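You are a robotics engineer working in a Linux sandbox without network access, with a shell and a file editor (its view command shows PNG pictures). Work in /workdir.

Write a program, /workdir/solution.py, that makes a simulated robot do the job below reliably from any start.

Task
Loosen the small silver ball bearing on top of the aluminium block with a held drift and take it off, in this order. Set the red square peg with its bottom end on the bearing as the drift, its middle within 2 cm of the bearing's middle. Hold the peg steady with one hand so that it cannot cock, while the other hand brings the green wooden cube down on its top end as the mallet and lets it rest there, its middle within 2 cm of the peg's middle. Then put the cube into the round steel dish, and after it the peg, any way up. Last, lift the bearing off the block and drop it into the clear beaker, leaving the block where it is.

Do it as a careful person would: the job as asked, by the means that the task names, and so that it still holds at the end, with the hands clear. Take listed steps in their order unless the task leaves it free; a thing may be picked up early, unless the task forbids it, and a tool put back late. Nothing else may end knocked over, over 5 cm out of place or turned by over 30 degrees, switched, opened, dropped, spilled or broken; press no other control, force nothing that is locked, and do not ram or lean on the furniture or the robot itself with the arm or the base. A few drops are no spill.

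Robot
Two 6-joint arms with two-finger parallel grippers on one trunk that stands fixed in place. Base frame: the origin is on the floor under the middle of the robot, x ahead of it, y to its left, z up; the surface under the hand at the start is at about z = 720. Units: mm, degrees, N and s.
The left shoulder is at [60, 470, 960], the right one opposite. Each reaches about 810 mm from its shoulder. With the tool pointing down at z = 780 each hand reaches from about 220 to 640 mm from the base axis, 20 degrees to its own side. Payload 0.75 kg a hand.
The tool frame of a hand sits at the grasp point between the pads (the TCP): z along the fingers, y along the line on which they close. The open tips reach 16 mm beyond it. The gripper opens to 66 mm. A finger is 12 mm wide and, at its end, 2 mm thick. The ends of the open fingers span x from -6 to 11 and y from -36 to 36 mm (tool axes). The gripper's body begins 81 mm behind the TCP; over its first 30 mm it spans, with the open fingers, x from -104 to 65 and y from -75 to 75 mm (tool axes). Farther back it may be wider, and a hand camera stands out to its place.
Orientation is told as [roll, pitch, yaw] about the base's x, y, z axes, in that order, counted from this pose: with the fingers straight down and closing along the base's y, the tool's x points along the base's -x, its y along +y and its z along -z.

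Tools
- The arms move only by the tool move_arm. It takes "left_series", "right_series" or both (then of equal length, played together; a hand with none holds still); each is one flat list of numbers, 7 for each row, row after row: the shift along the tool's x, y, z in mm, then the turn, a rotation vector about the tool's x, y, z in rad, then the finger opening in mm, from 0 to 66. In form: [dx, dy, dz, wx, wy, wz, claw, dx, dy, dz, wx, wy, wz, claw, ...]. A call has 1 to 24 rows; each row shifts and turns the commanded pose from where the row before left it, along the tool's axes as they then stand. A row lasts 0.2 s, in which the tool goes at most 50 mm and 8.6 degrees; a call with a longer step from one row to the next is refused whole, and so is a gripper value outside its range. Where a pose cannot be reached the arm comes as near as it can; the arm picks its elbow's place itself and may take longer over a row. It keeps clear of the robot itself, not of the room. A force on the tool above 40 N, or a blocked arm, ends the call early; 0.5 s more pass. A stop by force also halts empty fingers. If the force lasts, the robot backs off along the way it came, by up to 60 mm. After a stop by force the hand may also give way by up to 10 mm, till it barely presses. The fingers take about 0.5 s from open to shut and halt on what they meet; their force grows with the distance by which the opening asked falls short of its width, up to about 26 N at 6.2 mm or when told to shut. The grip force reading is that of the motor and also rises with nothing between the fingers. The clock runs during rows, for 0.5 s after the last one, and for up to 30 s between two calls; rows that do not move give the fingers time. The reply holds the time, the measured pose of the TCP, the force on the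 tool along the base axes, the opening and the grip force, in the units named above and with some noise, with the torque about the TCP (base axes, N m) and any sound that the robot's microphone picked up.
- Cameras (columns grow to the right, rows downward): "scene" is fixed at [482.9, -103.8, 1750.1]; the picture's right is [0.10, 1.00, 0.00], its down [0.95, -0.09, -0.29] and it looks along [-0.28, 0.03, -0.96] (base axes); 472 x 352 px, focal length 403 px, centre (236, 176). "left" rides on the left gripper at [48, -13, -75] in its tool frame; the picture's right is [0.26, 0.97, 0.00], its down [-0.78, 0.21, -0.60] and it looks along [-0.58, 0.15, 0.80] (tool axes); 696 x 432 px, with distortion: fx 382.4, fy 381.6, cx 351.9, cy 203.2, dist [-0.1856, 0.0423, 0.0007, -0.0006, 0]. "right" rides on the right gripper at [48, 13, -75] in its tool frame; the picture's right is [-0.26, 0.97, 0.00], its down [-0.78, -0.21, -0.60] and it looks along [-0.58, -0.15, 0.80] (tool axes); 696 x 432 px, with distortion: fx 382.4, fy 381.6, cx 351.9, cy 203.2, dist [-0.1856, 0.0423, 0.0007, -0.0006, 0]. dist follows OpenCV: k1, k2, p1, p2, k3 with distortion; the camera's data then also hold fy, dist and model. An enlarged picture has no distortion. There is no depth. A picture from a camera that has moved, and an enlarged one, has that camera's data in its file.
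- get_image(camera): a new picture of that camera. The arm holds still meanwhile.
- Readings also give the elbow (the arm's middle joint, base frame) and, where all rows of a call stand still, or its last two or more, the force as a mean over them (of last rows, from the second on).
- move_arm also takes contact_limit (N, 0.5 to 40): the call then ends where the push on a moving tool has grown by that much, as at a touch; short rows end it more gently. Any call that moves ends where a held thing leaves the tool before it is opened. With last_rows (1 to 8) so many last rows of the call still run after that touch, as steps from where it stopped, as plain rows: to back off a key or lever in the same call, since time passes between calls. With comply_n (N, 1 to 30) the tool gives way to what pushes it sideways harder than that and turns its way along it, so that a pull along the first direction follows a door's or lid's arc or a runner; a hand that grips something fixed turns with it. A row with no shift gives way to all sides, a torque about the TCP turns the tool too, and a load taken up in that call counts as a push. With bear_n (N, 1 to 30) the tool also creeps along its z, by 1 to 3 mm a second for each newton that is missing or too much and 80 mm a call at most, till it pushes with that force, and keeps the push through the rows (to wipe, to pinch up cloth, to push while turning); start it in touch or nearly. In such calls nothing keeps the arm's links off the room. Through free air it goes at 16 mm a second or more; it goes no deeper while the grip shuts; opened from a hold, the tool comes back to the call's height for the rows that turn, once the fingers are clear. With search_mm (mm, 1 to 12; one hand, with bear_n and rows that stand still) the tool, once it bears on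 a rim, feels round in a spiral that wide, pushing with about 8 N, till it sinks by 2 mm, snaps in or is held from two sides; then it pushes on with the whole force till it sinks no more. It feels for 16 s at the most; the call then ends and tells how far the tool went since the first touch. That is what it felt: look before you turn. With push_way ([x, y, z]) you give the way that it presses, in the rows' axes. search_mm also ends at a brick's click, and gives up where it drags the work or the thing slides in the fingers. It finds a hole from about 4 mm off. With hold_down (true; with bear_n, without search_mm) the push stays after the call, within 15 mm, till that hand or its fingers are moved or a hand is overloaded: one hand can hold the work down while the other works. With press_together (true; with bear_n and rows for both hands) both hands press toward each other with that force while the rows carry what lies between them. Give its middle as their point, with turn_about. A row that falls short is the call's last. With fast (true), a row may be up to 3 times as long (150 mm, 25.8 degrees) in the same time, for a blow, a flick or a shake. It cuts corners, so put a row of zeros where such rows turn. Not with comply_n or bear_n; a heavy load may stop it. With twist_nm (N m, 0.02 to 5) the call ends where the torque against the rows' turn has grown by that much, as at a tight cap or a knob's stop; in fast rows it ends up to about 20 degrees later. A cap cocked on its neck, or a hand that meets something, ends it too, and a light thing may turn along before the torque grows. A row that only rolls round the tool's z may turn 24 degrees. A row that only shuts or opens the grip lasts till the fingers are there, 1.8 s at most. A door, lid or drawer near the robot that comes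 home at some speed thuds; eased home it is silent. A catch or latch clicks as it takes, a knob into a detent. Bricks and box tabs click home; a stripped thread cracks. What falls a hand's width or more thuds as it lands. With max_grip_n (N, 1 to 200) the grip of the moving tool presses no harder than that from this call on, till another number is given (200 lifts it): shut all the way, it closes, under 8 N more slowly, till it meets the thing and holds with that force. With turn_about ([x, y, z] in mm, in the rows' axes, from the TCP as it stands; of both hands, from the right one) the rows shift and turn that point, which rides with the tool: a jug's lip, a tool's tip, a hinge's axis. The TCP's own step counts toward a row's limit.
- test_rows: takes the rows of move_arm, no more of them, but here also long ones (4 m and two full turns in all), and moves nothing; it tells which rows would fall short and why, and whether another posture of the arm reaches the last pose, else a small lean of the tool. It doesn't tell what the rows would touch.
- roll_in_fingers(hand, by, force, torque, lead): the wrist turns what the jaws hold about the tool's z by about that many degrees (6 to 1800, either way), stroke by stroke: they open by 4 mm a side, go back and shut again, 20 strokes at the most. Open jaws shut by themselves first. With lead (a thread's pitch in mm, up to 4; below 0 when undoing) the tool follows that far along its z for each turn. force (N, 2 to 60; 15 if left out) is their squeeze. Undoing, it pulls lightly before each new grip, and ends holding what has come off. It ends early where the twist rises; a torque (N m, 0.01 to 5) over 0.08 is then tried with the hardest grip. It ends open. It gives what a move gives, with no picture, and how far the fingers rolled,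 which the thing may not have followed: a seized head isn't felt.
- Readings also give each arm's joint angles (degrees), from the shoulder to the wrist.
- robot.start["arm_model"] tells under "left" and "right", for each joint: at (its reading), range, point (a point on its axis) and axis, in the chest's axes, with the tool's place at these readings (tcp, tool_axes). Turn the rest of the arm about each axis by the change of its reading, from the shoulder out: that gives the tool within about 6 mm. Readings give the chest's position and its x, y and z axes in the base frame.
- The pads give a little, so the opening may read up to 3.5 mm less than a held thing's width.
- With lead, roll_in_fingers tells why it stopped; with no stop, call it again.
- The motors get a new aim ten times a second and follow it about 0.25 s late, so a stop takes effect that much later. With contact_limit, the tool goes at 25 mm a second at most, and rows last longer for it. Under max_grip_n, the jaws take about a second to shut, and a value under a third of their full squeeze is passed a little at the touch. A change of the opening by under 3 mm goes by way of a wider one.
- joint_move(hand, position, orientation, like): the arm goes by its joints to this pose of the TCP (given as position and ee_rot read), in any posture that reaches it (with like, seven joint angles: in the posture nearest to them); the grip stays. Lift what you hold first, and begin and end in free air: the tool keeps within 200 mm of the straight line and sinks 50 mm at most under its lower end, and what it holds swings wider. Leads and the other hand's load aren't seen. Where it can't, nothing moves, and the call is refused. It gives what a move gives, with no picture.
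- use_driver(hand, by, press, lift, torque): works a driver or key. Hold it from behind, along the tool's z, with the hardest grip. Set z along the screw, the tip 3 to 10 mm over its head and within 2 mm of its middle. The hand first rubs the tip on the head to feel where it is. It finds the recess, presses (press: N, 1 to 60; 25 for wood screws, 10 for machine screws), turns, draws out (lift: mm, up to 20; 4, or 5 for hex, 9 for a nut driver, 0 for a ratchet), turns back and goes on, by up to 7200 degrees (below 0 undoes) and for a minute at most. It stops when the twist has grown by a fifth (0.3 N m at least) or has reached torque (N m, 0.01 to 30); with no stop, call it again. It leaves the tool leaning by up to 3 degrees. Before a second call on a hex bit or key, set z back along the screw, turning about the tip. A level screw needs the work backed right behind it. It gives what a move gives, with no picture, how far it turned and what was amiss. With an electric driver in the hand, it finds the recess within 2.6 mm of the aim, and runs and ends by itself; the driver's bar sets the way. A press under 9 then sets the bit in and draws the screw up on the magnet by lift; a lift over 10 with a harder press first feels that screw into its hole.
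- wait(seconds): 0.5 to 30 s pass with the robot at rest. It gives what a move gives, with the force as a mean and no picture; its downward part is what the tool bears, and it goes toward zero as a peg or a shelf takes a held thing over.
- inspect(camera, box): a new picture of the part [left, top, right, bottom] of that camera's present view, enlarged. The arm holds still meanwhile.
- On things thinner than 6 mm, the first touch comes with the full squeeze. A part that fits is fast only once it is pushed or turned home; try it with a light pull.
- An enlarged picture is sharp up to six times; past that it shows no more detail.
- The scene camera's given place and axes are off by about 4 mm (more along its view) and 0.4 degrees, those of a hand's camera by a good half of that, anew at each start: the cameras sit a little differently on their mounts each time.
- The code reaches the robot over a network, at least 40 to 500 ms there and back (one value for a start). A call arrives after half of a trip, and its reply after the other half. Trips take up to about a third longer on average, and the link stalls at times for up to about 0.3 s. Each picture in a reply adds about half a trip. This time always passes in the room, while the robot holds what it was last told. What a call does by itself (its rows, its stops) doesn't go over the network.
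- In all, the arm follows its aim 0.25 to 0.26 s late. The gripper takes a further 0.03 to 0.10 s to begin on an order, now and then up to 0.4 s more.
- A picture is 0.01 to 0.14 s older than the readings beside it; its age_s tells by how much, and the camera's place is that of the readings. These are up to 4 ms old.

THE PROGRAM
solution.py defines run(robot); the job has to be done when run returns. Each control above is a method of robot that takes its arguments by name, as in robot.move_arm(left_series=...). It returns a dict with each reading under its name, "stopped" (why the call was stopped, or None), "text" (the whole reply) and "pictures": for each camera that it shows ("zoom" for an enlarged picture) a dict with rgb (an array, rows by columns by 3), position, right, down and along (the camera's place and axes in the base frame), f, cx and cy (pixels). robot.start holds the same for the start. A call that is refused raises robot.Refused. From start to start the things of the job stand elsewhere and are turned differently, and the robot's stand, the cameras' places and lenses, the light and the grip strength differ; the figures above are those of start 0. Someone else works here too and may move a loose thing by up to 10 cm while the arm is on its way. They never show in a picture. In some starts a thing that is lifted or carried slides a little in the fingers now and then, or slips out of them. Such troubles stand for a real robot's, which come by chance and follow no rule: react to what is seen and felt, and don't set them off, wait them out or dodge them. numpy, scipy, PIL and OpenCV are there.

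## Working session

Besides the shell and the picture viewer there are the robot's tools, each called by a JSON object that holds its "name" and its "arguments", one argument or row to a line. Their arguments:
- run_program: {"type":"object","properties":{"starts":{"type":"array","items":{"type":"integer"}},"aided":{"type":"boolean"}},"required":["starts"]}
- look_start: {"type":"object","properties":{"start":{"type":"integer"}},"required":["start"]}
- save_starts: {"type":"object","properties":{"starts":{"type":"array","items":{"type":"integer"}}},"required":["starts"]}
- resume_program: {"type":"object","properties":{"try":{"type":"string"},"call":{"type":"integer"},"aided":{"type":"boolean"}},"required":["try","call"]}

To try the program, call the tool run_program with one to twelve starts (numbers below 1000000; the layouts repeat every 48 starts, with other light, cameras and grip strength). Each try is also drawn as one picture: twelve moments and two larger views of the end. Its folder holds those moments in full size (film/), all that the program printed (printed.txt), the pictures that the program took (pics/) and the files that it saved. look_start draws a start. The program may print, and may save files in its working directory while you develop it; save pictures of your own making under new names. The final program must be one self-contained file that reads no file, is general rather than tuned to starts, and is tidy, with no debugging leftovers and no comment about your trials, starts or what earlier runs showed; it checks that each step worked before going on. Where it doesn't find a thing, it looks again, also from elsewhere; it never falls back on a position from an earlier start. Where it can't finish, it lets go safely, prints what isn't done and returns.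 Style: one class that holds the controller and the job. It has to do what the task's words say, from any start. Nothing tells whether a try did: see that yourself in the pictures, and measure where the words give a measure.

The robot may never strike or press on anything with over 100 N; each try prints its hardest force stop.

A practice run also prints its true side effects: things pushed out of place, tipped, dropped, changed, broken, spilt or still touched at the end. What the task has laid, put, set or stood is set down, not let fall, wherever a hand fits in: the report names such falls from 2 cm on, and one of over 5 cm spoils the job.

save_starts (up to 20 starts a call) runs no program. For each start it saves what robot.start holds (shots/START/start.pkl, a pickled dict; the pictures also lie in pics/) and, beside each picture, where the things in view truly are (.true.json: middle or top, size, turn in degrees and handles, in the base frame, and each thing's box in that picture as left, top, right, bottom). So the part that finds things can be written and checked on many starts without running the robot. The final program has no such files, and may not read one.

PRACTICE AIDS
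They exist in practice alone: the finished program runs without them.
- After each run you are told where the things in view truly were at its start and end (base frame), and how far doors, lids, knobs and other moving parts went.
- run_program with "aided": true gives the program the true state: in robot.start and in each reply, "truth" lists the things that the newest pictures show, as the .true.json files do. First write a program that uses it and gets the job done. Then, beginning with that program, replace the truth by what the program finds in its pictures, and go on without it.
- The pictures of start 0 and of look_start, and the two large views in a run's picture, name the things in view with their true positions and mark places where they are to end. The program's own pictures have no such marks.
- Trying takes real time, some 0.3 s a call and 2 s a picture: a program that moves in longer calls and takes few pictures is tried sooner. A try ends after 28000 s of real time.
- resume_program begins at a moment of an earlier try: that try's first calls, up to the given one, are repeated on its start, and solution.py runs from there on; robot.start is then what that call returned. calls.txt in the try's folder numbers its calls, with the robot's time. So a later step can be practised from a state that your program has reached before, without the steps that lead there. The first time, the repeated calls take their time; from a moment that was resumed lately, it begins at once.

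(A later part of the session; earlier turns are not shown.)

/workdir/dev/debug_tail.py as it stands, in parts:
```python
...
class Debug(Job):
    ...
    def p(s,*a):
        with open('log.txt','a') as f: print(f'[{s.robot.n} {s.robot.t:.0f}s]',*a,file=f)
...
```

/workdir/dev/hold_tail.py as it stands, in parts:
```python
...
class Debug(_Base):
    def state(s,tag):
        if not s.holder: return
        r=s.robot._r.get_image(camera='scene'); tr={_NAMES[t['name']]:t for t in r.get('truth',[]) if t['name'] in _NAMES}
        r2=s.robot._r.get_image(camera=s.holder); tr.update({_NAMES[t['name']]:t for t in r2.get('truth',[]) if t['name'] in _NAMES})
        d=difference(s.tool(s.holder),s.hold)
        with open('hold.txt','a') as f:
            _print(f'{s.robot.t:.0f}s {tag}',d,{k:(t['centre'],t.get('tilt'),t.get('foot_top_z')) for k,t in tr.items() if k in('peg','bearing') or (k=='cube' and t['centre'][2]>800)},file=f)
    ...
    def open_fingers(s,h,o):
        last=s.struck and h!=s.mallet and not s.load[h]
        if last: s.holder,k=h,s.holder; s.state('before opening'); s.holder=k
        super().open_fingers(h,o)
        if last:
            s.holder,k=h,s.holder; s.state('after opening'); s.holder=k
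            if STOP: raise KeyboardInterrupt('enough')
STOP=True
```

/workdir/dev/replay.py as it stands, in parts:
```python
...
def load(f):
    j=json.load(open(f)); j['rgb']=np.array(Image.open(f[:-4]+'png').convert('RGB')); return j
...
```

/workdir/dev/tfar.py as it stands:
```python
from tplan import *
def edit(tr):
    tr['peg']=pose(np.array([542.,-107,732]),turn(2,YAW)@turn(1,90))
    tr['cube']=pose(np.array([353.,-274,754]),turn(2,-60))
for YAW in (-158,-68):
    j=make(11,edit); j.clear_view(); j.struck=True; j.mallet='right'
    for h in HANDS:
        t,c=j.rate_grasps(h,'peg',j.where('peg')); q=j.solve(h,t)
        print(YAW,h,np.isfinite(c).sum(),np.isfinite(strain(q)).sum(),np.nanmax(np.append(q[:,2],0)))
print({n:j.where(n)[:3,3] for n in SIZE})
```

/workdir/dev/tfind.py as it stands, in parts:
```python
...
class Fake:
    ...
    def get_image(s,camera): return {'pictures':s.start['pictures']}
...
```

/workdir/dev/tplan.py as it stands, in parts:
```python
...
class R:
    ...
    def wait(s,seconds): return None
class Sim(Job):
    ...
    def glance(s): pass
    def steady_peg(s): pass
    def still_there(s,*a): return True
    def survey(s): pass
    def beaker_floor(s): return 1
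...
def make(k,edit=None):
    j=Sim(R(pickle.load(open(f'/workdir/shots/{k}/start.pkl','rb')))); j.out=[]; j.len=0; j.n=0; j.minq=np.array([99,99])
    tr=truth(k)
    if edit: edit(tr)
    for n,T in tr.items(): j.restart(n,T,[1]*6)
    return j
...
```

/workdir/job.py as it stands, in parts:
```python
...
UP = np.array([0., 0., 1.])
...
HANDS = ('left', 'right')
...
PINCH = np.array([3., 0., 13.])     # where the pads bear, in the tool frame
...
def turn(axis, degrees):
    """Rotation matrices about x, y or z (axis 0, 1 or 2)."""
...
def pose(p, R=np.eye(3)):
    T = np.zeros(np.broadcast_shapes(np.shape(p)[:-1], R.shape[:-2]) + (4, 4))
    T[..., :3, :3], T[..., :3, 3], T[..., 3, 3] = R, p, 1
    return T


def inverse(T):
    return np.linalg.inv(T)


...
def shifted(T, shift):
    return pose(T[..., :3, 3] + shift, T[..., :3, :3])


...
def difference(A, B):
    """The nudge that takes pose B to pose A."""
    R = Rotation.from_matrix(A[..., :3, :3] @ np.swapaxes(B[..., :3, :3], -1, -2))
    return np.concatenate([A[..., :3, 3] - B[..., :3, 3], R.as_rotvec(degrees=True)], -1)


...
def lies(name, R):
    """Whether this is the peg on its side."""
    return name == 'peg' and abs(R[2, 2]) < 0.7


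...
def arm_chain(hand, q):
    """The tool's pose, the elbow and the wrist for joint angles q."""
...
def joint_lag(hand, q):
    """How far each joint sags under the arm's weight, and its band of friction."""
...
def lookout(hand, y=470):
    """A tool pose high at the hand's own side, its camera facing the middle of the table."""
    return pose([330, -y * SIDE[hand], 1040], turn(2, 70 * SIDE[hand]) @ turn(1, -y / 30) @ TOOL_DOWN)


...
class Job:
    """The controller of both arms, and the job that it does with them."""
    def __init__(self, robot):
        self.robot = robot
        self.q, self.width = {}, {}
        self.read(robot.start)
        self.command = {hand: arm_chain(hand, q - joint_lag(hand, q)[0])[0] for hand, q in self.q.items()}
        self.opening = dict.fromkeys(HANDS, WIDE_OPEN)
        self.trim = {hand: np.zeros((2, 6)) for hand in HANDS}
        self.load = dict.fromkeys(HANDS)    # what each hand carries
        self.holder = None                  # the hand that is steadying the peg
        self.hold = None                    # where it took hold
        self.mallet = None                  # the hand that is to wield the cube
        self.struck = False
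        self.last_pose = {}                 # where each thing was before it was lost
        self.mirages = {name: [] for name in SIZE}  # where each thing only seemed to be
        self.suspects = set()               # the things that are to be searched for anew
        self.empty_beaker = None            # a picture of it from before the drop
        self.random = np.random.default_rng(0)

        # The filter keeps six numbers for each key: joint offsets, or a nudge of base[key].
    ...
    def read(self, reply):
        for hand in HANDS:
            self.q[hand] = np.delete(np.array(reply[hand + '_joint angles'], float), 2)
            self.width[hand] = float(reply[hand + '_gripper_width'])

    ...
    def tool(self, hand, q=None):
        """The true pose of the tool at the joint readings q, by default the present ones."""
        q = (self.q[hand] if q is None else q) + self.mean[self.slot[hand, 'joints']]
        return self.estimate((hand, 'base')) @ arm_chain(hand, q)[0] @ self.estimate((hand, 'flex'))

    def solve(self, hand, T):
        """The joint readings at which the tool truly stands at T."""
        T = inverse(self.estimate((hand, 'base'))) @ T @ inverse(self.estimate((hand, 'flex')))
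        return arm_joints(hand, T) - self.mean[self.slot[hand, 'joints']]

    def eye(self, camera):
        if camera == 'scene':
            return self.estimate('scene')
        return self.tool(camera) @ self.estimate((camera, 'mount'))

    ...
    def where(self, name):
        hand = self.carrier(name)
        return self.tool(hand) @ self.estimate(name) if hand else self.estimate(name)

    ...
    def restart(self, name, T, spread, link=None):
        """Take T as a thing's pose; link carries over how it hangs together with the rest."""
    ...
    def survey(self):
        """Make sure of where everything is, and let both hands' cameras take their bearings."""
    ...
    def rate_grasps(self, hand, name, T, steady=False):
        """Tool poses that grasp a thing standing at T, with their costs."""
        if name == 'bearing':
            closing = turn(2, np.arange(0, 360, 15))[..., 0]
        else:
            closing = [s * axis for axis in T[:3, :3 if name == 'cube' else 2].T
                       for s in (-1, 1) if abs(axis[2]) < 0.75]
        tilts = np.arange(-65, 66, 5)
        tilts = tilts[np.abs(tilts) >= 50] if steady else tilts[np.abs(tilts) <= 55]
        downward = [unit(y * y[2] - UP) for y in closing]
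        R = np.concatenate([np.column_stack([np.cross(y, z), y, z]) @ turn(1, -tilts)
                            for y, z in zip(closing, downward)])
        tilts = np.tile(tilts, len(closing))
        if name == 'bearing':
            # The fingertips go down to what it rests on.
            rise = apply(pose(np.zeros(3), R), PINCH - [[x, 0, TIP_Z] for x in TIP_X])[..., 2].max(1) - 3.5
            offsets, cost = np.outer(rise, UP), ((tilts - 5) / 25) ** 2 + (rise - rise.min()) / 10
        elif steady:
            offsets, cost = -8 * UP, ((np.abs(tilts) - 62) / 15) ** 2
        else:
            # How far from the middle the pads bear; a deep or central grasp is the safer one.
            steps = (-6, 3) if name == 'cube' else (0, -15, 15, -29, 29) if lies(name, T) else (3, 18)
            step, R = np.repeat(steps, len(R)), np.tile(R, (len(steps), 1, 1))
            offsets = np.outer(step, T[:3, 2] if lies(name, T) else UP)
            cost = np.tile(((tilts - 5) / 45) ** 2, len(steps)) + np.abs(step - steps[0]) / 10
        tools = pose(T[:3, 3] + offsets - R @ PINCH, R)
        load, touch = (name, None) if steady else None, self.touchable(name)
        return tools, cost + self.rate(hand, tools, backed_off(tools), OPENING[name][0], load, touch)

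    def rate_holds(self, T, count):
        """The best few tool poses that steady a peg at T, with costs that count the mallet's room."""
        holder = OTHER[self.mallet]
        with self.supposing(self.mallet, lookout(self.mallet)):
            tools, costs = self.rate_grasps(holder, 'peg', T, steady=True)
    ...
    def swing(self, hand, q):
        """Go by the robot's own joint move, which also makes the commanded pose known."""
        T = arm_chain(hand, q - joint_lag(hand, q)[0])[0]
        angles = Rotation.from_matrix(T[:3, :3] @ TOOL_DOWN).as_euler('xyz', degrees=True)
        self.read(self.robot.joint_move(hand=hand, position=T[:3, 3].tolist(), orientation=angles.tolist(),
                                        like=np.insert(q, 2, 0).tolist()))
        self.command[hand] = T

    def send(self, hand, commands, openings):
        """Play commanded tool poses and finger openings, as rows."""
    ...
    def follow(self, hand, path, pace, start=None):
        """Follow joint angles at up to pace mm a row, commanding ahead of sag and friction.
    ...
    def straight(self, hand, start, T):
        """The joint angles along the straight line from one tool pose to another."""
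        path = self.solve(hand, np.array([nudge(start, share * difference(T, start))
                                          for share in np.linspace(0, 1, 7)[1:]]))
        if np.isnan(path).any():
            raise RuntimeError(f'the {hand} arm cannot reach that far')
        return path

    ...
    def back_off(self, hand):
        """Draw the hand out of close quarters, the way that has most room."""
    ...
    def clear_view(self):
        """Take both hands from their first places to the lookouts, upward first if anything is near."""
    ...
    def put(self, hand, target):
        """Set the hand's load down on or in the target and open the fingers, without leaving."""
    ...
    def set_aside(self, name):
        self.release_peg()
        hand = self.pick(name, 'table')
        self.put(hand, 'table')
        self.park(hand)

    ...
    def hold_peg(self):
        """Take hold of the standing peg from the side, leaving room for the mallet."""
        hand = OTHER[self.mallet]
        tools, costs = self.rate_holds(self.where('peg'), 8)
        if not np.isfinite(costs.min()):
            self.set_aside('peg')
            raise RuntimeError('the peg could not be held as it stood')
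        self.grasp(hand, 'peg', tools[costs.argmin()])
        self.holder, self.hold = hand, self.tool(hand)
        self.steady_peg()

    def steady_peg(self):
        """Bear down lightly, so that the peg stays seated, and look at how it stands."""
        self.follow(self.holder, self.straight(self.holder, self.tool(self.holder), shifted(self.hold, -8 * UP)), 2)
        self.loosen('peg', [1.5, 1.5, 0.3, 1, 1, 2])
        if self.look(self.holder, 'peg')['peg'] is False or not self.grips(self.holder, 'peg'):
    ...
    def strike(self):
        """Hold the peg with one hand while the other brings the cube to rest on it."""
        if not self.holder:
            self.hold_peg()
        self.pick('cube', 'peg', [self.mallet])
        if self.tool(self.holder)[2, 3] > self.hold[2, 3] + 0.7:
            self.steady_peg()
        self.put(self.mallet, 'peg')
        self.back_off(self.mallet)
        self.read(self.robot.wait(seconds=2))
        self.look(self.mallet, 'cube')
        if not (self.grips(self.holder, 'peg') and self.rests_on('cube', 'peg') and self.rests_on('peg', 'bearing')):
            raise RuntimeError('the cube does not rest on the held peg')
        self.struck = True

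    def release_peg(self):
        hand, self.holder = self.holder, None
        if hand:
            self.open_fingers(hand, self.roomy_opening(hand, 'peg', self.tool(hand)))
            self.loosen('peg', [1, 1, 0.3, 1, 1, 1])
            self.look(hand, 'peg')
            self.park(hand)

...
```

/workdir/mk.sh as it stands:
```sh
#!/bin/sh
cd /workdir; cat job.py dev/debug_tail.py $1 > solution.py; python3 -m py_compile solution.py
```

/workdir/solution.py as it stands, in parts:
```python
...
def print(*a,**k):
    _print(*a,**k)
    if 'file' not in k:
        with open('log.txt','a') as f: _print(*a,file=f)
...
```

```bash
cd /workdir && cp dev/job_v11.py solution.py; cat > dev/hs.py <<'EOF'
import sys,re,numpy as np
np.set_printoptions(precision=1,suppress=True,linewidth=200)
for d in sys.argv[1:]:
    print('==',d); F=[]
    for l in open(d+'/hold.txt'):
        if l[0]==' ': F.append(eval(l[l.rindex('['):])); continue
        head,t=l.split('{',1); t=eval('{'+t)
        o=head.strip()
        if 'peg' in t and 'bearing' in t: o+=f" peg-bea {np.subtract(t['peg'][0],t['bearing'][0])[:2]} tilt {t['peg'][1]} foot {t['peg'][2][0]:.0f}"
        if 'cube' in t: o+=f" cube-peg {np.subtract(t['cube'][0],t['peg'][0])}"
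        print(o,'F',np.mean(F[-4:],0) if F else ''); F=[]
EOF
python3 dev/hs.py runs/032_*
```

```text
== runs/032_start24008
123s before steady [0. 0. 0. 0. 0. 0.] peg-bea [0. 0.] tilt 0 foot 773 F 
126s after steady [ 0.3 -1.8 -0.2 -0.6 -0.7 -0. ] peg-bea [ 0. -1.] tilt 1 foot 773 F [  3.6 -11.5   0. ]
169s mallet down [ 0.3 -1.6 -0.7 -0.5 -0.3 -0.1] peg-bea [ 1. -1.] tilt 1 foot 773 cube-peg [-2.  1. 58.] F [-0.2 -0.8  1.3]
179s STRUCK [ 0.3 -1.4 -0.9 -0.5 -0.2 -0. ] peg-bea [ 1. -1.] tilt 1 foot 773 cube-peg [-2.  1. 57.] F [ 0.5 -0.3  1.3]
245s before opening [-0.6 -2.4 -0.1 -0.6 -0.2 -0.2] peg-bea [ 0. -1.] tilt 1 foot 773 F [ 0.7 -0.   1.7]
248s after opening [-0.7 -1.8 -1.4 -0.6 -0.  -0. ] peg-bea [ 1. -1.] tilt 0 foot 773 F 
== runs/032_start24009
144s before steady [0. 0. 0. 0. 0. 0.] peg-bea [ 1. -1.] tilt 0 foot 773 F 
148s after steady [ 1.  -1.5 -0.3 -0.6  0.2  0.1] peg-bea [ 3. -3.] tilt 1 foot 773 F [ 1.1 -0.6  0.9]
216s mallet down [ 1.7 -1.9  0.4 -0.4  0.1  0.2] peg-bea [ 2. -3.] tilt 1 foot 773 cube-peg [ 0. -1. 57.] F [-0.2  0.2  0.5]
231s STRUCK [ 0.8 -2.5  0.4 -0.4  0.1  0.1] peg-bea [ 2. -3.] tilt 1 foot 773 cube-peg [ 0. -1. 57.] F [-0.2  0.   0.3]
298s before opening [ 0.9 -2.8  0.3 -0.5  0.   0.1] peg-bea [ 2. -3.] tilt 0 foot 773 F [-0.2 -0.3  0.2]
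301s after opening [ 0.8 -1.6 -2.8 -0.1 -0.2  0.2] peg-bea [ 2. -3.] tilt 0 foot 773 F 
== runs/032_start24011
131s before steady [0. 0. 0. 0. 0. 0.] peg-bea [ 1. -4.] tilt 0 foot 773 F 
135s after steady [ 0.5 -1.7 -0.6 -0.7 -0.3  0. ] peg-bea [ 1. -5.] tilt 1 foot 773 F [ 1.  -1.6  1.5]
189s mallet down [ 0.  -3.  -0.2 -0.7 -0.4 -0.1] peg-bea [ 1. -4.] tilt 1 foot 773 cube-peg [-2.  1. 57.] F [ 0.  -0.4  1.4]
200s STRUCK [-0.3 -2.8 -0.9 -0.6 -0.4 -0.1] peg-bea [ 1. -4.] tilt 1 foot 773 cube-peg [-1.  1. 57.] F [ 0.5 -1.   0.4]
265s before opening [-0.1 -3.   0.1 -0.6 -0.4 -0.1] peg-bea [ 1. -4.] tilt 1 foot 773 F [0.  0.1 1. ]
274s after opening [-0.4 -2.5 -1.6 -0.6 -0.1  0.1] peg-bea [ 2. -4.] tilt 0 foot 773 F 
== runs/032_start24012
141s before steady [0. 0. 0. 0. 0. 0.] peg-bea [1. 0.] tilt 0 foot 773 F 
145s after steady [ 1.4 -1.9 -0.9 -0.9 -0.1  0.1] peg-bea [2. 0.] tilt 1 foot 773 F [ 15.9 -13.2  -0.1]
194s mallet down [ 0.8 -0.6 -1.  -0.4 -0.2  0.2] peg-bea [ 2. -1.] tilt 0 foot 773 cube-peg [ 0.  0. 58.] F [-1.3  0.9  1.2]
205s STRUCK [ 1.1 -0.7 -0.7 -0.4 -0.4  0.1] peg-bea [ 2. -1.] tilt 0 foot 773 cube-peg [ 0.  0. 57.] F [-2.2  1.8  1.2]
286s before opening [ 0.5 -0.6 -0.7 -0.4 -0.4  0. ] peg-bea [ 3. -1.] tilt 1 foot 773 F [-0.2  0.1  0.5]
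290s after opening [ 0.4 -0.5 -0.6 -0.4 -0.6 -0.2] peg-bea [ 2. -1.] tilt 0 foot 773 F 
== runs/032_start24013
124s before steady [0. 0. 0. 0. 0. 0.] peg-bea [ 0. -2.] tilt 0 foot 774 F 
127s after steady [ 1.1 -1.7 -1.3 -0.8 -0.5 -0.2] peg-bea [ 1. -3.] tilt 1 foot 773 F [ 6.9 -4.5  0.5]
186s mallet down [ 4.7  0.5 -1.4 -0.6 -0.5  0. ] peg-bea [ 2. -3.] tilt 1 foot 773 cube-peg [-1.  1. 57.] F [-0.2 -0.2  1.2]
196s STRUCK [ 4.7  0.6 -1.4 -0.6 -0.5  0. ] peg-bea [ 1. -3.] tilt 1 foot 773 cube-peg [-1.  2. 57.] F [0.2 0.2 0.6]
258s before opening [ 4.7  0.4 -1.4 -0.6 -0.5  0.1] peg-bea [ 1. -3.] tilt 1 foot 773 F [-0.3 -0.1  0.8]
262s after opening [ 5.4  0.7 -1.6 -0.4 -0.3  0.3] peg-bea [ 1. -3.] tilt 0 foot 773 F 
== runs/032_start24016
140s before steady [0. 0. 0. 0. 0. 0.] peg-bea [ 0. -2.] tilt 0 foot 773 F 
145s after steady [ 1.6 -0.8  0.3 -0.5 -0.4 -0.1] peg-bea [ 0. -2.] tilt 1 foot 773 F [ 6.3 -4.7  0.7]
220s mallet down [ 0.5 -1.7  0.1 -0.6 -0.5  0.1] peg-bea [ 0. -2.] tilt 1 foot 773 cube-peg [ 1.  3. 57.] F [ 0.3 -0.4  1.3]
233s STRUCK [ 0.1 -1.9  0.1 -0.6 -0.5  0. ] peg-bea [ 0. -2.] tilt 1 foot 773 cube-peg [ 1.  3. 57.] F [-0.6 -0.1  1.3]
304s before opening [ 0.2 -1.9  0.1 -0.6 -0.5  0.1] peg-bea [ 0. -2.] tilt 1 foot 773 F [ 0.2 -0.4  1.6]
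313s after opening [-1.  -0.5 -2.1 -0.1 -0.5 -0.2] peg-bea [ 1. -2.] tilt 0 foot 773 F 
```

```bash
cd /workdir && sed -n 1,4p runs/031_start24012/hold.txt | cut -c1-100; cat > dev/stiff_tail.py <<'EOF'

import pickle
def run(robot):
    j=Job(robot); j.clear_view(); out=[]
    rng=np.random.default_rng(1)
    for hand in HANDS:
        q0=np.array([40,25,85,60,50,-60.]) if hand=='left' else np.array([30,15,90,20,60,-30.])
        j.swing(hand,q0)
        for i in range(24):
            q=q0+rng.normal(size=6)*3
            T=arm_chain(hand,q)[0]; j.send(hand,[T,T,T],[66]*3)
            r=robot.wait(seconds=0.6); j.read(r)
            out.append(dict(h=hand,qc=q,q=j.q[hand].copy(),F=r[hand+'_mean force'],M=r[hand+'_torque']))
        j.swing(hand,j.solve(hand,lookout(hand)))
    pickle.dump(out,open('out.pkl','wb'))
EOF
python3 - <<'EOF'
from job import *
for h,q in (('left',[40,25,85,60,50,-60.]),('right',[30,15,90,20,60,-30.])): print(arm_chain(h,np.array(q))[0][:3,3])
EOF
cat job.py dev/stiff_tail.py > solution.py
```

```text
141s before steady [0. 0. 0. 0. 0. 0.] {'peg': ([421.0, -51.0, 811.0], 0, [773.0, 848.0]), 'bearing'
   144s [0. 0. 0.] [10.2, -9.7, 0.3]
144s after steady [ 0.7 -0.6 -0.2 -0.5  0.1  0.3] {'peg': ([422.0, -52.0, 810.0], 0, [773.0, 848.0])
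   152s [-0.1  0.4  0.1] [5.7, -5.7, -0.5]
[401.93027303  10.05455833 988.0901012 ]
[ 445.92157507 -178.85245011  973.68923378]
```

{"name": "run_program", "arguments": {
  "starts": [24011,24012],
  "aided": true
}}

```text
start 24011: the program ran to its end; ended at 152 s after 102 calls; force stops 0; side effects: none; picture: runs/033_start24011/film.png
truly, at the start (base frame, mm): square peg middle [545.0, 82.0, 757.0], turned 135.0 degrees; ball bearing middle [470.0, -50.0, 769.0], turned -90.0 degrees; wooden cube middle [549.0, -220.0, 740.0], turned -132.0 degrees; steel parts dish middle [364.0, -296.0, 741.0], turned 40.0 degrees; lab beaker middle [447.0, 184.0, 767.0], turned -6.0 degrees; aluminium block middle [470.0, -50.0, 743.0], turned -90.0 degrees
truly, at the end (base frame, mm): square peg middle [545.0, 82.0, 757.0], turned 135.0 degrees; ball bearing middle [470.0, -50.0, 769.0], turned -90.0 degrees; wooden cube middle [549.0, -220.0, 740.0], turned -132.0 degrees; steel parts dish middle [364.0, -296.0, 741.0], turned 40.0 degrees; lab beaker middle [447.0, 184.0, 767.0], turned -6.0 degrees; log book middle [508.0, 810.0, 1060.0], turned -88.0 degrees; computer tower middle [510.0, 812.0, 888.0], turned -90.0 degrees; video lead middle [666.0, 458.0, 755.0]

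start 24012: the program ran to its end; ended at 151 s after 102 calls; force stops 0; side effects: none; picture: runs/033_start24012/film.png
truly, at the start (base frame, mm): square peg middle [436.0, 161.0, 757.0], turned -42.0 degrees; ball bearing middle [420.0, -50.0, 769.0], turned -90.0 degrees; wooden cube middle [445.0, -196.0, 740.0], turned 46.0 degrees; steel parts dish middle [295.0, -171.0, 741.0], turned -82.0 degrees; lab beaker middle [306.0, 46.0, 767.0], turned 141.0 degrees; aluminium block middle [420.0, -50.0, 743.0], turned -90.0 degrees
truly, at the end (base frame, mm): square peg middle [436.0, 161.0, 757.0], turned -42.0 degrees; ball bearing middle [420.0, -50.0, 769.0], turned -90.0 degrees; wooden cube middle [445.0, -196.0, 740.0], turned 46.0 degrees; steel parts dish middle [295.0, -171.0, 741.0], turned -82.0 degrees; lab beaker middle [306.0, 46.0, 767.0], turned 141.0 degrees; log book middle [458.0, 810.0, 1060.0], turned -88.0 degrees; video lead middle [616.0, 457.0, 755.0]; computer tower middle [460.0, 812.0, 888.0], turned -90.0 degrees
```

```bash
cd /workdir && cp dev/job_v11.py solution.py; cat > dev/stiff.py <<'EOF'
import sys,glob,pickle; sys.path.insert(0,'/workdir')
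from job import *
np.set_printoptions(precision=2,suppress=True,linewidth=200)
for f in sorted(glob.glob('runs/033_*/out.pkl')):
    O=pickle.load(open(f,'rb'))
    for h in HANDS:
        E=[];TAU=[]
        for d in O:
            if d['h']!=h: continue
            T=arm_chain(h,d['q'])[0]; J=difference(arm_chain(h,d['q']+.01*np.eye(6))[0],T).T/.01
            J[:3]*=57.3/1000
            TAU.append(J.T@np.r_[d['F'],d['M']]); E.append(d['q']-d['qc']-joint_lag(h,d['q'])[0])
        E=np.radians(E);TAU=np.array(TAU)
        k=[np.polyfit(E[:,i],TAU[:,i],1) for i in range(6)]
        print(f[5:20],h,'k',np.array([a[0] for a in k]),'zero at deg',np.degrees([-a[1]/a[0] for a in k]),'corr',np.array([np.corrcoef(E[:,i],TAU[:,i])[0,1] for i in range(6)]),'Esd',np.degrees(E.std(0)))
EOF
python3 dev/stiff.py
```

```text
033_start24011/ left k [ -37.45  113.86  316.21   79.02 -103.04   -1.48] zero at deg [-0.27 -0.27 -0.23 -0.35 -0.07  0.07] corr [-0.05  0.88  0.8   0.53 -0.31 -0.07] Esd [0.11 0.96 0.34 0.24 0.28 0.25]
033_start24011/ right k [122.79  20.11 494.15  27.08 113.54   2.86] zero at deg [-0.05 -1.51 -0.16  0.05 -0.11  0.04] corr [0.36 0.2  0.89 0.22 0.19 0.26] Esd [0.15 0.88 0.42 0.18 0.26 0.25]
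033_start24012/ left k [ 68.87 121.71 235.12  41.02  -3.     1.84] zero at deg [ 0.19 -0.29 -0.16 -0.23 -4.19 -0.05] corr [ 0.14  0.89  0.61  0.37 -0.01  0.13] Esd [0.16 0.93 0.34 0.31 0.29 0.33]
033_start24012/ right k [153.72  35.92 382.8   47.94  42.16   1.38] zero at deg [-0.05 -0.92 -0.11 -0.09 -0.25 -0.2 ] corr [0.64 0.4  0.79 0.52 0.09 0.1 ] Esd [0.2  0.86 0.39 0.2  0.28 0.23]
```

```bash
cd /workdir && python3 - <<'EOF'
s=open('job.py').read()
def rep(a,b):
    global s
    assert s.count(a)==1,(s.count(a),a)
    s=s.replace(a,b)
rep("""        self.hold = None                    # where it took hold
""","""        self.hold = None                    # its joint angles as it took hold
        self.press = 0                      # how far below there it is told to be
""")
rep("""        self.holder, self.hold = hand, self.tool(hand)
        self.steady_peg()

    def steady_peg(self):
        \"\"\"Bear down lightly, so that the peg stays seated, and look at how it stands.\"\"\"
        self.follow(self.holder, self.straight(self.holder, self.tool(self.holder), shifted(self.hold, -8 * UP)), 2)
""","""        self.holder, self.hold, self.press = hand, self.q[hand], 0
        self.steady_peg()

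    def bear_down(self):
        \"\"\"Press the held peg on its seat, and harder whenever the soft arm has crept up.\"\"\"
        now, hold = self.tool(self.holder), self.tool(self.holder, self.hold)
        if not self.press or (self.press < 20 and now[2, 3] > hold[2, 3] + 0.5):
            self.press = max(self.press + 5, 10)
            aim = shifted(hold, -self.press * (UP + hold[:3, 2] / 4))   # the wrist gives way forward
            self.follow(self.holder, self.straight(self.holder, now, aim), 2)

    def steady_peg(self):
        \"\"\"Keep the held peg seated, and look at how it stands.\"\"\"
        self.bear_down()
""")
rep("""        if self.tool(self.holder)[2, 3] > self.hold[2, 3] + 0.7:
            self.steady_peg()
        self.put(self.mallet, 'peg')
        self.back_off(self.mallet)
""","""        self.steady_peg()
        self.put(self.mallet, 'peg')
        self.back_off(self.mallet)
        self.bear_down()
""")
rep("""        hand, self.holder = self.holder, None
        if hand:
            self.open_fingers""","""        if self.holder:
            self.bear_down()
            hand, self.holder = self.holder, None
            self.open_fingers""")
rep("""        tools = pose(T[:3, 3] + offsets - R @ PINCH, R)
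        load, touch""","""        tools = pose(T[:3, 3] + offsets - R @ PINCH, R)
        if lies(name, T):
            # A hand that leans sideways reaches farther out.
            leans = (0, -8, 8, -15, 15)
            tools = np.concatenate([shifted(T @ pose(np.zeros(3), turn(2, lean)) @ inverse(T) @ tools,
                                            0.3 * abs(lean) * UP) for lean in leans])
            cost = np.concatenate([cost + (lean / 5) ** 2 for lean in leans])
        load, touch""")
open('job.py','w').write(s)
t=open('dev/hold_tail.py').read()
t=t.replace("d=difference(s.tool(s.holder),s.hold)","d=np.append(difference(s.tool(s.holder),s.tool(s.holder,s.hold)),s.press)")
open('dev/hold_tail.py','w').write(t)
t=open('dev/tplan.py').read()
t=t.replace("    def steady_peg(s): pass\n","    def steady_peg(s): pass\n    def bear_down(s): pass\n")
open('dev/tplan.py','w').write(t)
EOF
export OMP_NUM_THREADS=1 OPENBLAS_NUM_THREADS=1; cd dev; cat > tfar2.py <<'EOF'
from tplan import *
j=make(11); j.clear_view(); j.mallet='right'; j.struck=True
for n in('dish','beaker','block','bearing','cube'): j.restart(n,shifted(j.where(n),[0,0,-1000]),[1]*6)
for y in range(-300,301,100):
    row=[]
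    for x in range(460,661,40):
        a=b=0
        for yaw in range(0,180,20):
            T=pose([x,y,732.],turn(2,yaw)@turn(1,90)); j.restart('peg',T,[1]*6)
            c=np.min([j.rate_grasps(h,'peg',T)[1] for h in HANDS],0)
            a+=np.isfinite(c[:len(c)//5].min()); b+=np.isfinite(c.min())
        row.append(f'{a}>{b}')
    print(f'{y:5d}',' '.join(row),flush=True)
print('     ',' '.join(f'{x}' for x in range(460,661,40)))
EOF
(python3 tplan.py "[5,11]" &) ; python3 tfar.py; time python3 tfar2.py
```

```text
-158 left 0 0 0.0
-158 right 149 333 105.53784180069832
-68 left 0 0 56.837391749271504
-68 right 181 221 67.42830183302114
{'cube': array([ 353., -274.,  754.]), 'peg': array([ 542., -107.,  732.]), 'dish': array([ 364., -296.,  741.]), 'block': array([470., -50., 743.]), 'bearing': array([470., -50., 770.]), 'beaker': array([447., 184., 768.])}
 -300 9>9 9>9 9>9 9>9 8>9 6>9
 -200 9>9 9>9 9>9 8>9 6>9 5>7
 -100 9>9 9>9 7>9 5>8 4>6 2>4
    0 9>9 9>9 8>9 6>9 0>2 0>0
  100 9>9 9>9 7>9 5>8 4>6 2>4
  200 9>9 9>9 9>9 8>9 6>9 5>7
  300 9>9 9>9 9>9 9>9 8>9 6>9
      460 500 540 580 620 660
real	0m41.253s
user	0m37.497s
sys	0m1.429s
```

```bash
cd /workdir && cat > dev/resume_tail.py <<'EOF'

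_run=run
class _Proxy:
    def __init__(s,r):
        s._r=r; st=dict(r.wait(seconds=0.5)); st['pictures']={c:r.get_image(camera=c)['pictures'][c] for c in('scene','left','right')}; s.start=st
    def __getattr__(s,k): return getattr(s._r,k)
def run(robot): _run(_Proxy(robot))
EOF
./mk.sh dev/resume_tail.py
```

```text
(no output)
```

{"name": "resume_program", "arguments": {
  "try": "029_start24011",
  "call": 136,
  "aided": true
}}

```text
start 24011: the program ran to its end; ended at 814 s after 242 calls; force stops 0; side effects: none; picture: runs/034_start24011/film.png
truly, at the start (base frame, mm): square peg middle [545.0, 82.0, 757.0], turned 135.0 degrees; ball bearing middle [470.0, -50.0, 769.0], turned -90.0 degrees; wooden cube middle [549.0, -220.0, 740.0], turned -132.0 degrees; steel parts dish middle [364.0, -296.0, 741.0], turned 40.0 degrees; lab beaker middle [447.0, 184.0, 767.0], turned -6.0 degrees; aluminium block middle [470.0, -50.0, 743.0], turned -90.0 degrees
truly, at the end (base frame, mm): square peg middle [377.0, -317.0, 771.0], turned -60.0 degrees; ball bearing middle [442.0, 195.0, 727.0], turned 150.0 degrees; wooden cube middle [352.0, -274.0, 754.0], turned -60.0 degrees; steel parts dish middle [364.0, -296.0, 741.0], turned 40.0 degrees; lab beaker middle [447.0, 184.0, 767.0], turned -6.0 degrees; log book middle [508.0, 810.0, 1060.0], turned -88.0 degrees; computer tower middle [510.0, 812.0, 888.0], turned -90.0 degrees; video lead middle [666.0, 458.0, 755.0]
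The job is done.
```

```bash
cd /workdir && cp dev/job_v11.py solution.py; cut -c1-200 runs/034_start24011/log.txt | sed -n 1,62p
```

```text
[4 293s] find scene dish [ 358.4 -289.1  741. ] [0.79]
[10 293s] find scene beaker [443.2 191.7 767.5] [0.72, 0, 0, 0, 0]
[12 293s] find scene cube [ 348.6 -266.   754. ] [0.76]
[14 293s] find scene peg [618.1 -87.2 732. ] [0.85]
[16 293s] find scene block [465.1 -45.3 743. ] [0.81]
[17 293s] find scene bearing [463.2 -44.3 769.5] [0.78]
[18 293s] look l  | fing 0.74/2, peg 0.80/2, bloc! 0.57/2, beak 0.61/0 |  pe[-2  2  0]t90 be[-2  2  1] cu[-3  2  0] 
[19 293s] look r  | fing 0.91/3, cube 0.65/6, peg 0.86/5, dish! 0.59/0, bloc 0.69/2, beak! 0.41/0 |  pe[-1 -1  0]t90 be[-1 -1  1] cu[-2 -2  0] 
[19 293s] GRASP right peg [618.4 -97.7 744.3] tilt 35 q [ 30.  62.  55.  21.  29. -30.]
[23 325s] look r peg | fing 0.89/0, peg 0.90/2 |  pe[0 0 0]t90 be[-1  0  1] cu[-1 -1  0] 
[26 331s] look r peg | fing 0.78/1, peg 0.88/2 |  pe[ 0 -1  0]t90 be[-1 -1  1] cu[-1 -1  0] 
[29 337s] look r peg | fing 0.92/0, peg 0.87/0 |  pe[-1 -1  0]t90 be[-1 -1  1] cu[-1 -1  0] 
[30 340s]   width 23.0 force 29.7
[32 344s] look r  | peg 0.86/0 |  pe[-1 -1  0]t90 be[-1 -1  1] cu[-1 -1  0] grip [ 2.9  0.  12.8][-55.5]
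[32 344s] PUT right peg table
[37 361s] look r table | peg 0.83/1 |  pe[-2  0  2]t89 be[-1 -1  1] cu[-1 -1  0] grip [ 2.9  0.1 12.3][-55.]
[40 368s]   reach 3 [-0.6 -0.1 -0.5]
[44 377s]   lower 4 [ 0.6  1.2  0.8  0.3 -0.2  0.1] [0.3, 0.2, 0.2]
[45 377s] look r  | peg 0.79/0 |  pe[-2  1  1]t90 be[-1 -1  1] cu[-1 -1  0] grip [ 2.8  0.1 12.6][-55.]
[47 382s] look r peg | fing 0.82/0, peg 0.82/0 |  pe[-2  1  0]t90 be[-1 -1  1] cu[-1 -1  0] 
[52 395s] GRASP right peg [317.3 -87.6 745.1] tilt 25 q [ 66.  40.  98. -35.  44. 108.]
[57 410s] look r peg | fing 0.94/0, peg 0.87/1, bear 0.64/1 |  pe[-2  0  0]t90 be[-1 -1  0] cu[-1 -1  0] 
[60 416s] look r peg | fing 0.93/0, peg 0.86/0 |  pe[-2  0  0]t90 be[-1 -1  0] cu[-1 -1  0] 
[63 422s] look r peg | fing 0.93/0, peg 0.76/1 |  pe[-2  0  0]t90 be[-1 -1  0] cu[-1 -1  0] 
[64 425s]   width 22.9 force 32.5
[66 429s] look r  | peg 0.84/1 |  pe[-2  0  1]t90 be[-1 -1  0] cu[-1 -1  0] grip [ 2.8  0.  13.4][115.6]
[66 429s] PUT right peg bearing
[71 445s] look r bearing | peg 0.69/0, bear 0.72/1 |  pe[-1  0  0]t165 be[-1 -1  0] cu[-1 -1  0] grip [ 2.4  0.  13.5][116.1]
[73 451s] look r bearing | peg 0.80/0, bear 0.66/2 |  pe[-1  0  0]t180 be[-1  0  0] cu[-1 -1  0] grip [ 2.7  0.1 13.4][115.9]
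[78 464s]   lower 4 [ 0.6  0.9  0.3  0.2 -0.1  0.1] [-4.3, -10.2, 2.0]
[79 464s] look r  | peg 0.70/0 |  pe[-1 -1 -1]t180 be[-1  0  0] cu[-1 -1  0] grip [ 2.5  0.1 13.3][116.1]
[81 468s] look r peg | fing 0.94/0, peg 0.88/1, bloc 0.63/1 |  pe[-1 -1  0]t180 be[-1 -1  0] cu[-2 -1  0] 
[81 468s]   off [-0.3  1.6 41. ] {'peg': ([467.0, -47.0, 810.0], 180), 'bearing': ([468.0, -49.0, 769.0], 0)}
[85 481s] GRASP left peg [468.3 -37.7 810.7] tilt 65 q [  37.   62.   59.   80.   56. -111.]
[89 490s] look l peg | fing 0.88/0, peg 0.90/2, bloc! 0.57/4 |  pe[ 1 -1  0]t180 be[0 0 0] cu[0 0 0] 
[92 498s] look l peg | fing 0.80/1, peg 0.91/1 |  pe[ 1 -1  0]t180 be[0 0 0] cu[0 0 0] 
[95 504s] look l peg | fing 0.80/0, peg 0.88/1 |  pe[ 1 -1  0]t180 be[0 0 0] cu[0 0 0] 
[96 507s]   width 23.2 force 32.1
[98 510s] look l peg | peg 0.83/2 |  pe[ 1 -1  0]t179 be[-1  1  0]t1 cu[0 0 0] 
[98 510s] GRASP right cube [ 353.9 -277.8  760.8] tilt 30 q [  16.   30.  119.   44.   46. -137.]
[101 516s] look r cube | fing 0.80/0, cube 0.64/4 |  pe[ 1 -1  0]t179 be[-1  1 -1]t1 cu[0 0 0] 
[104 522s] look r cube | fing 0.73/0, cube 0.64/1 |  pe[ 1 -1  0]t179 be[-1  0 -1]t1 cu[0 0 0] 
[107 530s]   reach 3 [-1.3 -1.9 -0.9]
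[108 530s] look r cube | fing 0.72/0, cube 0.76/1 |  pe[ 1 -1 -1]t179 be[-1  0 -1]t1 cu[0 0 0] 
[110 533s] look r cube | fing 0.72/0, cube 0.73/1 |  pe[ 1 -1 -1]t179 be[-1  0 -1]t1 cu[0 0 0] 
[111 536s]   width 38.7 force 32.3
[113 539s] look r  | cube 0.74/0 |  pe[ 1 -1 -1]t179 be[-1  0 -1] cu[0 0 0] grip [-0.7  0.1  7.7][-149.5]
[114 539s] look l peg | peg 0.83/0 |  pe[1 0 0]t179 be[-1  0 -1] cu[0 0 0] 
[114 539s] PUT right cube peg
[118 553s] look r peg | cube 0.77/1, peg 0.87/1, bloc 0.79/1 |  pe[1 0 0]t179 be[-1 -1 -1] cu[ 1 -2  1]t15 grip [-0.2  0.1  7.3][-150.5]
[120 558s] look r peg | cube 0.71/0 |  pe[1 0 0]t179 be[-1 -1 -1] cu[ 1 -2  1]t1 grip [-0.2  0.1  7.2][-149.5]
[126 572s]   lower 4 [ 0.9  0.7 -0.   0.4 -0.3  0.2] [-5.0, -5.3, -0.8]
[127 572s] look r  | cube 0.70/0 |  pe[1 0 1]t179 be[-1 -1  0] cu[ 1 -2  1]t1 grip [-0.2  0.1  7.2][-149.5]
[129 580s] look r cube | fing! 0.51/0, cube 0.71/1 |  pe[ 1 -1  0]t179 be[-1 -1 -1] cu[ 1 -2  0]t1 
[129 580s]   off [ 0.5 -0.2 57.7] {'peg': ([469.0, -47.0, 811.0], 179), 'cube': ([469.0, -46.0, 868.0], 1)}
[132 587s] look r cube | fing! 0.43/0, cube 0.70/6, beak 0.68/0 |  pe[ 1 -1  0]t179 be[-1 -1 -1]t1 cu[ 0 -2  0]t1 
[132 587s] GRASP right cube [469.9 -48.  875.7] tilt 15 q [46. 41. 63.  0. 60.  6.]
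[135 592s] look r cube | fing! 0.44/0, cube 0.74/2 |  pe[ 1 -1  0]t179 be[-2 -1 -1]t1 cu[ 0 -2  0]t1 
[137 595s] look r cube | fing! 0.46/0, cube 0.73/2 |  pe[ 1 -1  0]t179 be[-2 -1 -1]t1 cu[ 0 -2  0]t1 
[140 603s]   reach 3 [ 0.3 -0.1 -0.3]
[141 603s] look r cube | fing! 0.50/0, cube 0.79/2 |  pe[ 1 -1  0]t179 be[-2 -1 -1]t1 cu[ 0 -2  0]t1 
[142 606s]   width 38.8 force 32.4
```

```bash
cd /workdir && cat > dev/lean_tail.py <<'EOF'

_Base=Debug
class Debug(_Base):
    tests=[15,15,8,15,8,15]; lean=0
    def rate_grasps(s,hand,name,T,steady=False):
        t,c=super().rate_grasps(hand,name,T,steady)
        if lies(name,T) and s.lean:
            c=np.where(np.abs(np.degrees(np.arcsin(np.abs(t[:,2,1])))-s.lean)<2,c,np.inf)
        return t,c
    def goals(s,name,target):
        P,c=super().goals(name,target)
        return (P,np.where(np.abs(P[:,2,2])<.5,c,np.inf)) if s.lean else (P,c)
    def work(s):
        s.survey(); s.mallet='right'
        while s.tests:
            s.lean=s.tests.pop(0); s.p('LEAN',s.lean); s.set_aside('peg'); s.survey()
EOF
cat dev/lean_tail.py dev/resume_tail.py > dev/both_tail.py; ./mk.sh dev/both_tail.py
```

```text
(no output)
```

{"name": "resume_program", "arguments": {
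  "try": "029_start24011",
  "call": 136,
  "aided": true
}}

```text
start 24011: the program ran to its end; ended at 816 s after 255 calls; force stops 0; side effects: none; picture: runs/035_start24011/film.png
truly, at the start (base frame, mm): square peg middle [545.0, 82.0, 757.0], turned 135.0 degrees; ball bearing middle [470.0, -50.0, 769.0], turned -90.0 degrees; wooden cube middle [549.0, -220.0, 740.0], turned -132.0 degrees; steel parts dish middle [364.0, -296.0, 741.0], turned 40.0 degrees; lab beaker middle [447.0, 184.0, 767.0], turned -6.0 degrees; aluminium block middle [470.0, -50.0, 743.0], turned -90.0 degrees
truly, at the end (base frame, mm): square peg middle [322.0, -2.0, 732.0], turned 90.0 degrees; ball bearing middle [468.0, -49.0, 769.0], turned -90.0 degrees; wooden cube middle [352.0, -274.0, 754.0], turned -60.0 degrees; steel parts dish middle [364.0, -296.0, 741.0], turned 40.0 degrees; lab beaker middle [447.0, 184.0, 767.0], turned -6.0 degrees; log book middle [508.0, 810.0, 1060.0], turned -88.0 degrees; computer tower middle [510.0, 812.0, 888.0], turned -90.0 degrees; video lead middle [666.0, 458.0, 755.0]
The job is done.
```

```bash
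cd /workdir && cp dev/job_v11.py solution.py; grep -E "LEAN|GRASP|width|look .  \| peg .*grip|table|lower|Setback|STOP" runs/035_start24011/log.txt | sed 's/ be\[.*cu\[[^]]*\]//' | cut -c1-150
```

```text
[19 293s] LEAN 15
[19 293s] GRASP right peg [615.9 -95.  748.8] tilt 30 q [ 36.  62.  54. -11.  31.  -6.]
[35 343s]   width 25.2 force 28.1
[37 346s] look r  | peg 0.76/6 |  pe[-2 -2  1]t90 grip [ 4.8  0.3 16.8][-59.4]
[37 346s] PUT right peg table
[42 364s] look r table | peg 0.75/0 |  pe[-1  1  2]t90 grip [ 4.7  0.4 16.7][-59.5]
[47 376s]   lower 4 [ 1.6  2.6  1.   0.5 -0.4 -0.1] [11.4, 10.4, -1.0]
[48 376s] look r  | peg 0.59/0 |  pe[-4  2 -1]t90 grip [ 3.  -0.5 19.8][-60.7]
[51 383s] look r table | peg 0.76/0 |  pe[-1  0  2]t89 grip [ 4.6  0.3 17.1][-59.4]
[56 395s]   lower 4 [ 1.7  2.9  1.4  0.7 -0.3  0. ] [11.3, 12.1, -0.8]
[57 395s] look r  | peg 0.66/3 |  pe[-2  2  1]t90 grip [ 4.   0.  18.3][-59.8]
[71 413s] LEAN 15
[71 413s] GRASP left peg [322.3   6.4 749.3] tilt 5 q [56. 46. 83. 18. 42. 16.]
[81 446s]   width 25.4 force 30.7
[83 449s] look l  | peg 0.87/0, bear 0.82/0 |  pe[-1  1  0]t90 grip [ 4.3  1.1 19.4][95.1]
[83 449s] PUT left peg table
[85 455s] look l table | peg 0.87/0 |  pe[-1  0  0]t90 grip [ 4.3  1.1 19.4][95.2]
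[90 467s]   lower 4 [ 1.5 -2.1  0.8 -0.6 -0.4 -0.1] [2.5, -5.3, -1.1]
[91 467s] look l  | peg 0.86/0 |  pe[-1  0  0]t90 grip [ 4.3  1.1 19.4][95.2]
[105 489s] LEAN 8
[105 489s] GRASP right peg [322.6  -3.4 747.5] tilt 5 q [60. 47. 80.  2. 44. 61.]
[116 525s]   width 23.2 force 32.7
[118 528s] look r  | peg 0.79/1, bear 0.69/0 |  pe[-1  0  0]t90 grip [ 2.8 -0.  15.4][94.4]
[118 528s] PUT right peg table
[120 532s] look r table | peg 0.76/0, bear 0.69/0 |  pe[-1  0  0]t91 grip [ 2.8 -0.  15.3][94.5]
[127 549s]   lower 4 [ 0.3  0.5  0.6  0.1 -0.2  0.3] [-0.3, -1.0, -0.3]
[128 549s] look r  | peg 0.78/0 |  pe[-1 -1  1]t90 grip [ 2.8 -0.  15.2][94.4]
[142 569s] LEAN 15
[142 569s] GRASP left peg [322.2   3.7 749.4] tilt 5 q [59. 44. 86.  7. 35. 56.]
[152 605s]   width 25.6 force 31.4
[154 609s] look l  | peg 0.88/0 |  pe[-1 -1  0]t90 grip [ 3.4  0.7 18.6][95.5]
[154 609s] PUT left peg table
[156 612s] look l table | peg 0.87/0 |  pe[-1 -1  1]t90 grip [ 3.4  0.7 18.6][95.5]
[161 625s]   lower 4 [ 0.7 -2.1  0.5 -0.7 -0.2  0.1] [2.7, -6.1, -0.1]
[162 625s] look l  | peg 0.86/2 |  pe[-1 -1  0]t90 grip [ 3.3  0.7 19. ][95.5]
[176 646s] LEAN 8
[176 646s] GRASP right peg [323.   -3.3 747.5] tilt 5 q [60. 46. 80.  2. 43. 61.]
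[186 679s]   width 23.0 force 33.1
[188 683s] look r  | peg 0.79/1, bear! 0.41/1 |  pe[-1 -1  0]t90 grip [ 2.9 -0.  14.6][94.6]
[188 683s] PUT right peg table
[190 686s] look r table | peg 0.78/0, bear 0.69/0 |  pe[-1 -1  0]t90 grip [ 2.9 -0.  14.6][94.5]
[197 703s]   lower 5 [ 1.4  2.1  0.6  0.4 -0.2 -0. ] [-7.1, -14.2, 1.0]
[198 703s] look r  | peg 0.78/0 |  pe[-1  0  1]t90 grip [ 2.9 -0.  14.5][94.5]
[212 724s] LEAN 15
[212 724s] GRASP left peg [322.8   5.7 749.4] tilt 5 q [58. 44. 86.  7. 36. 56.]
[225 764s]   width 25.8 force 31.3
[227 767s] look l  | peg 0.87/0 |  pe[-1  1  1]t90 grip [ 4.3  1.1 19.1][95.4]
[227 767s] PUT left peg table
[229 770s] look l table | peg 0.86/0 |  pe[-1  1  1]t90 grip [ 4.3  1.1 19.2][95.4]
[236 787s]   lower 4 [ 1.3 -1.4  0.8 -0.3 -0.4 -0.2] [-5.9, 11.3, -1.0]
[237 787s] look l  | peg 0.86/0 |  pe[-1  1  1]t90 grip [ 4.3  1.1 19.1][95.4]
```

```bash
cd /workdir && cp job.py dev/job_v12.py && sed -i 's/^STOP=True/STOP=False/' dev/hold_tail.py && python3 - <<'EOF'
t=open('/workdir/dev/hold_tail.py').read()
t=t.replace("last=s.struck and h!=s.mallet and not s.load[h]","last=s.struck and h!=s.mallet and not s.load[h] and not getattr(s,'rel',0); s.rel=getattr(s,'rel',0) or last")
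open('/workdir/dev/hold_tail.py','w').write(t)
EOF
./mk.sh dev/hold_tail.py
```

```text
(no output)
```

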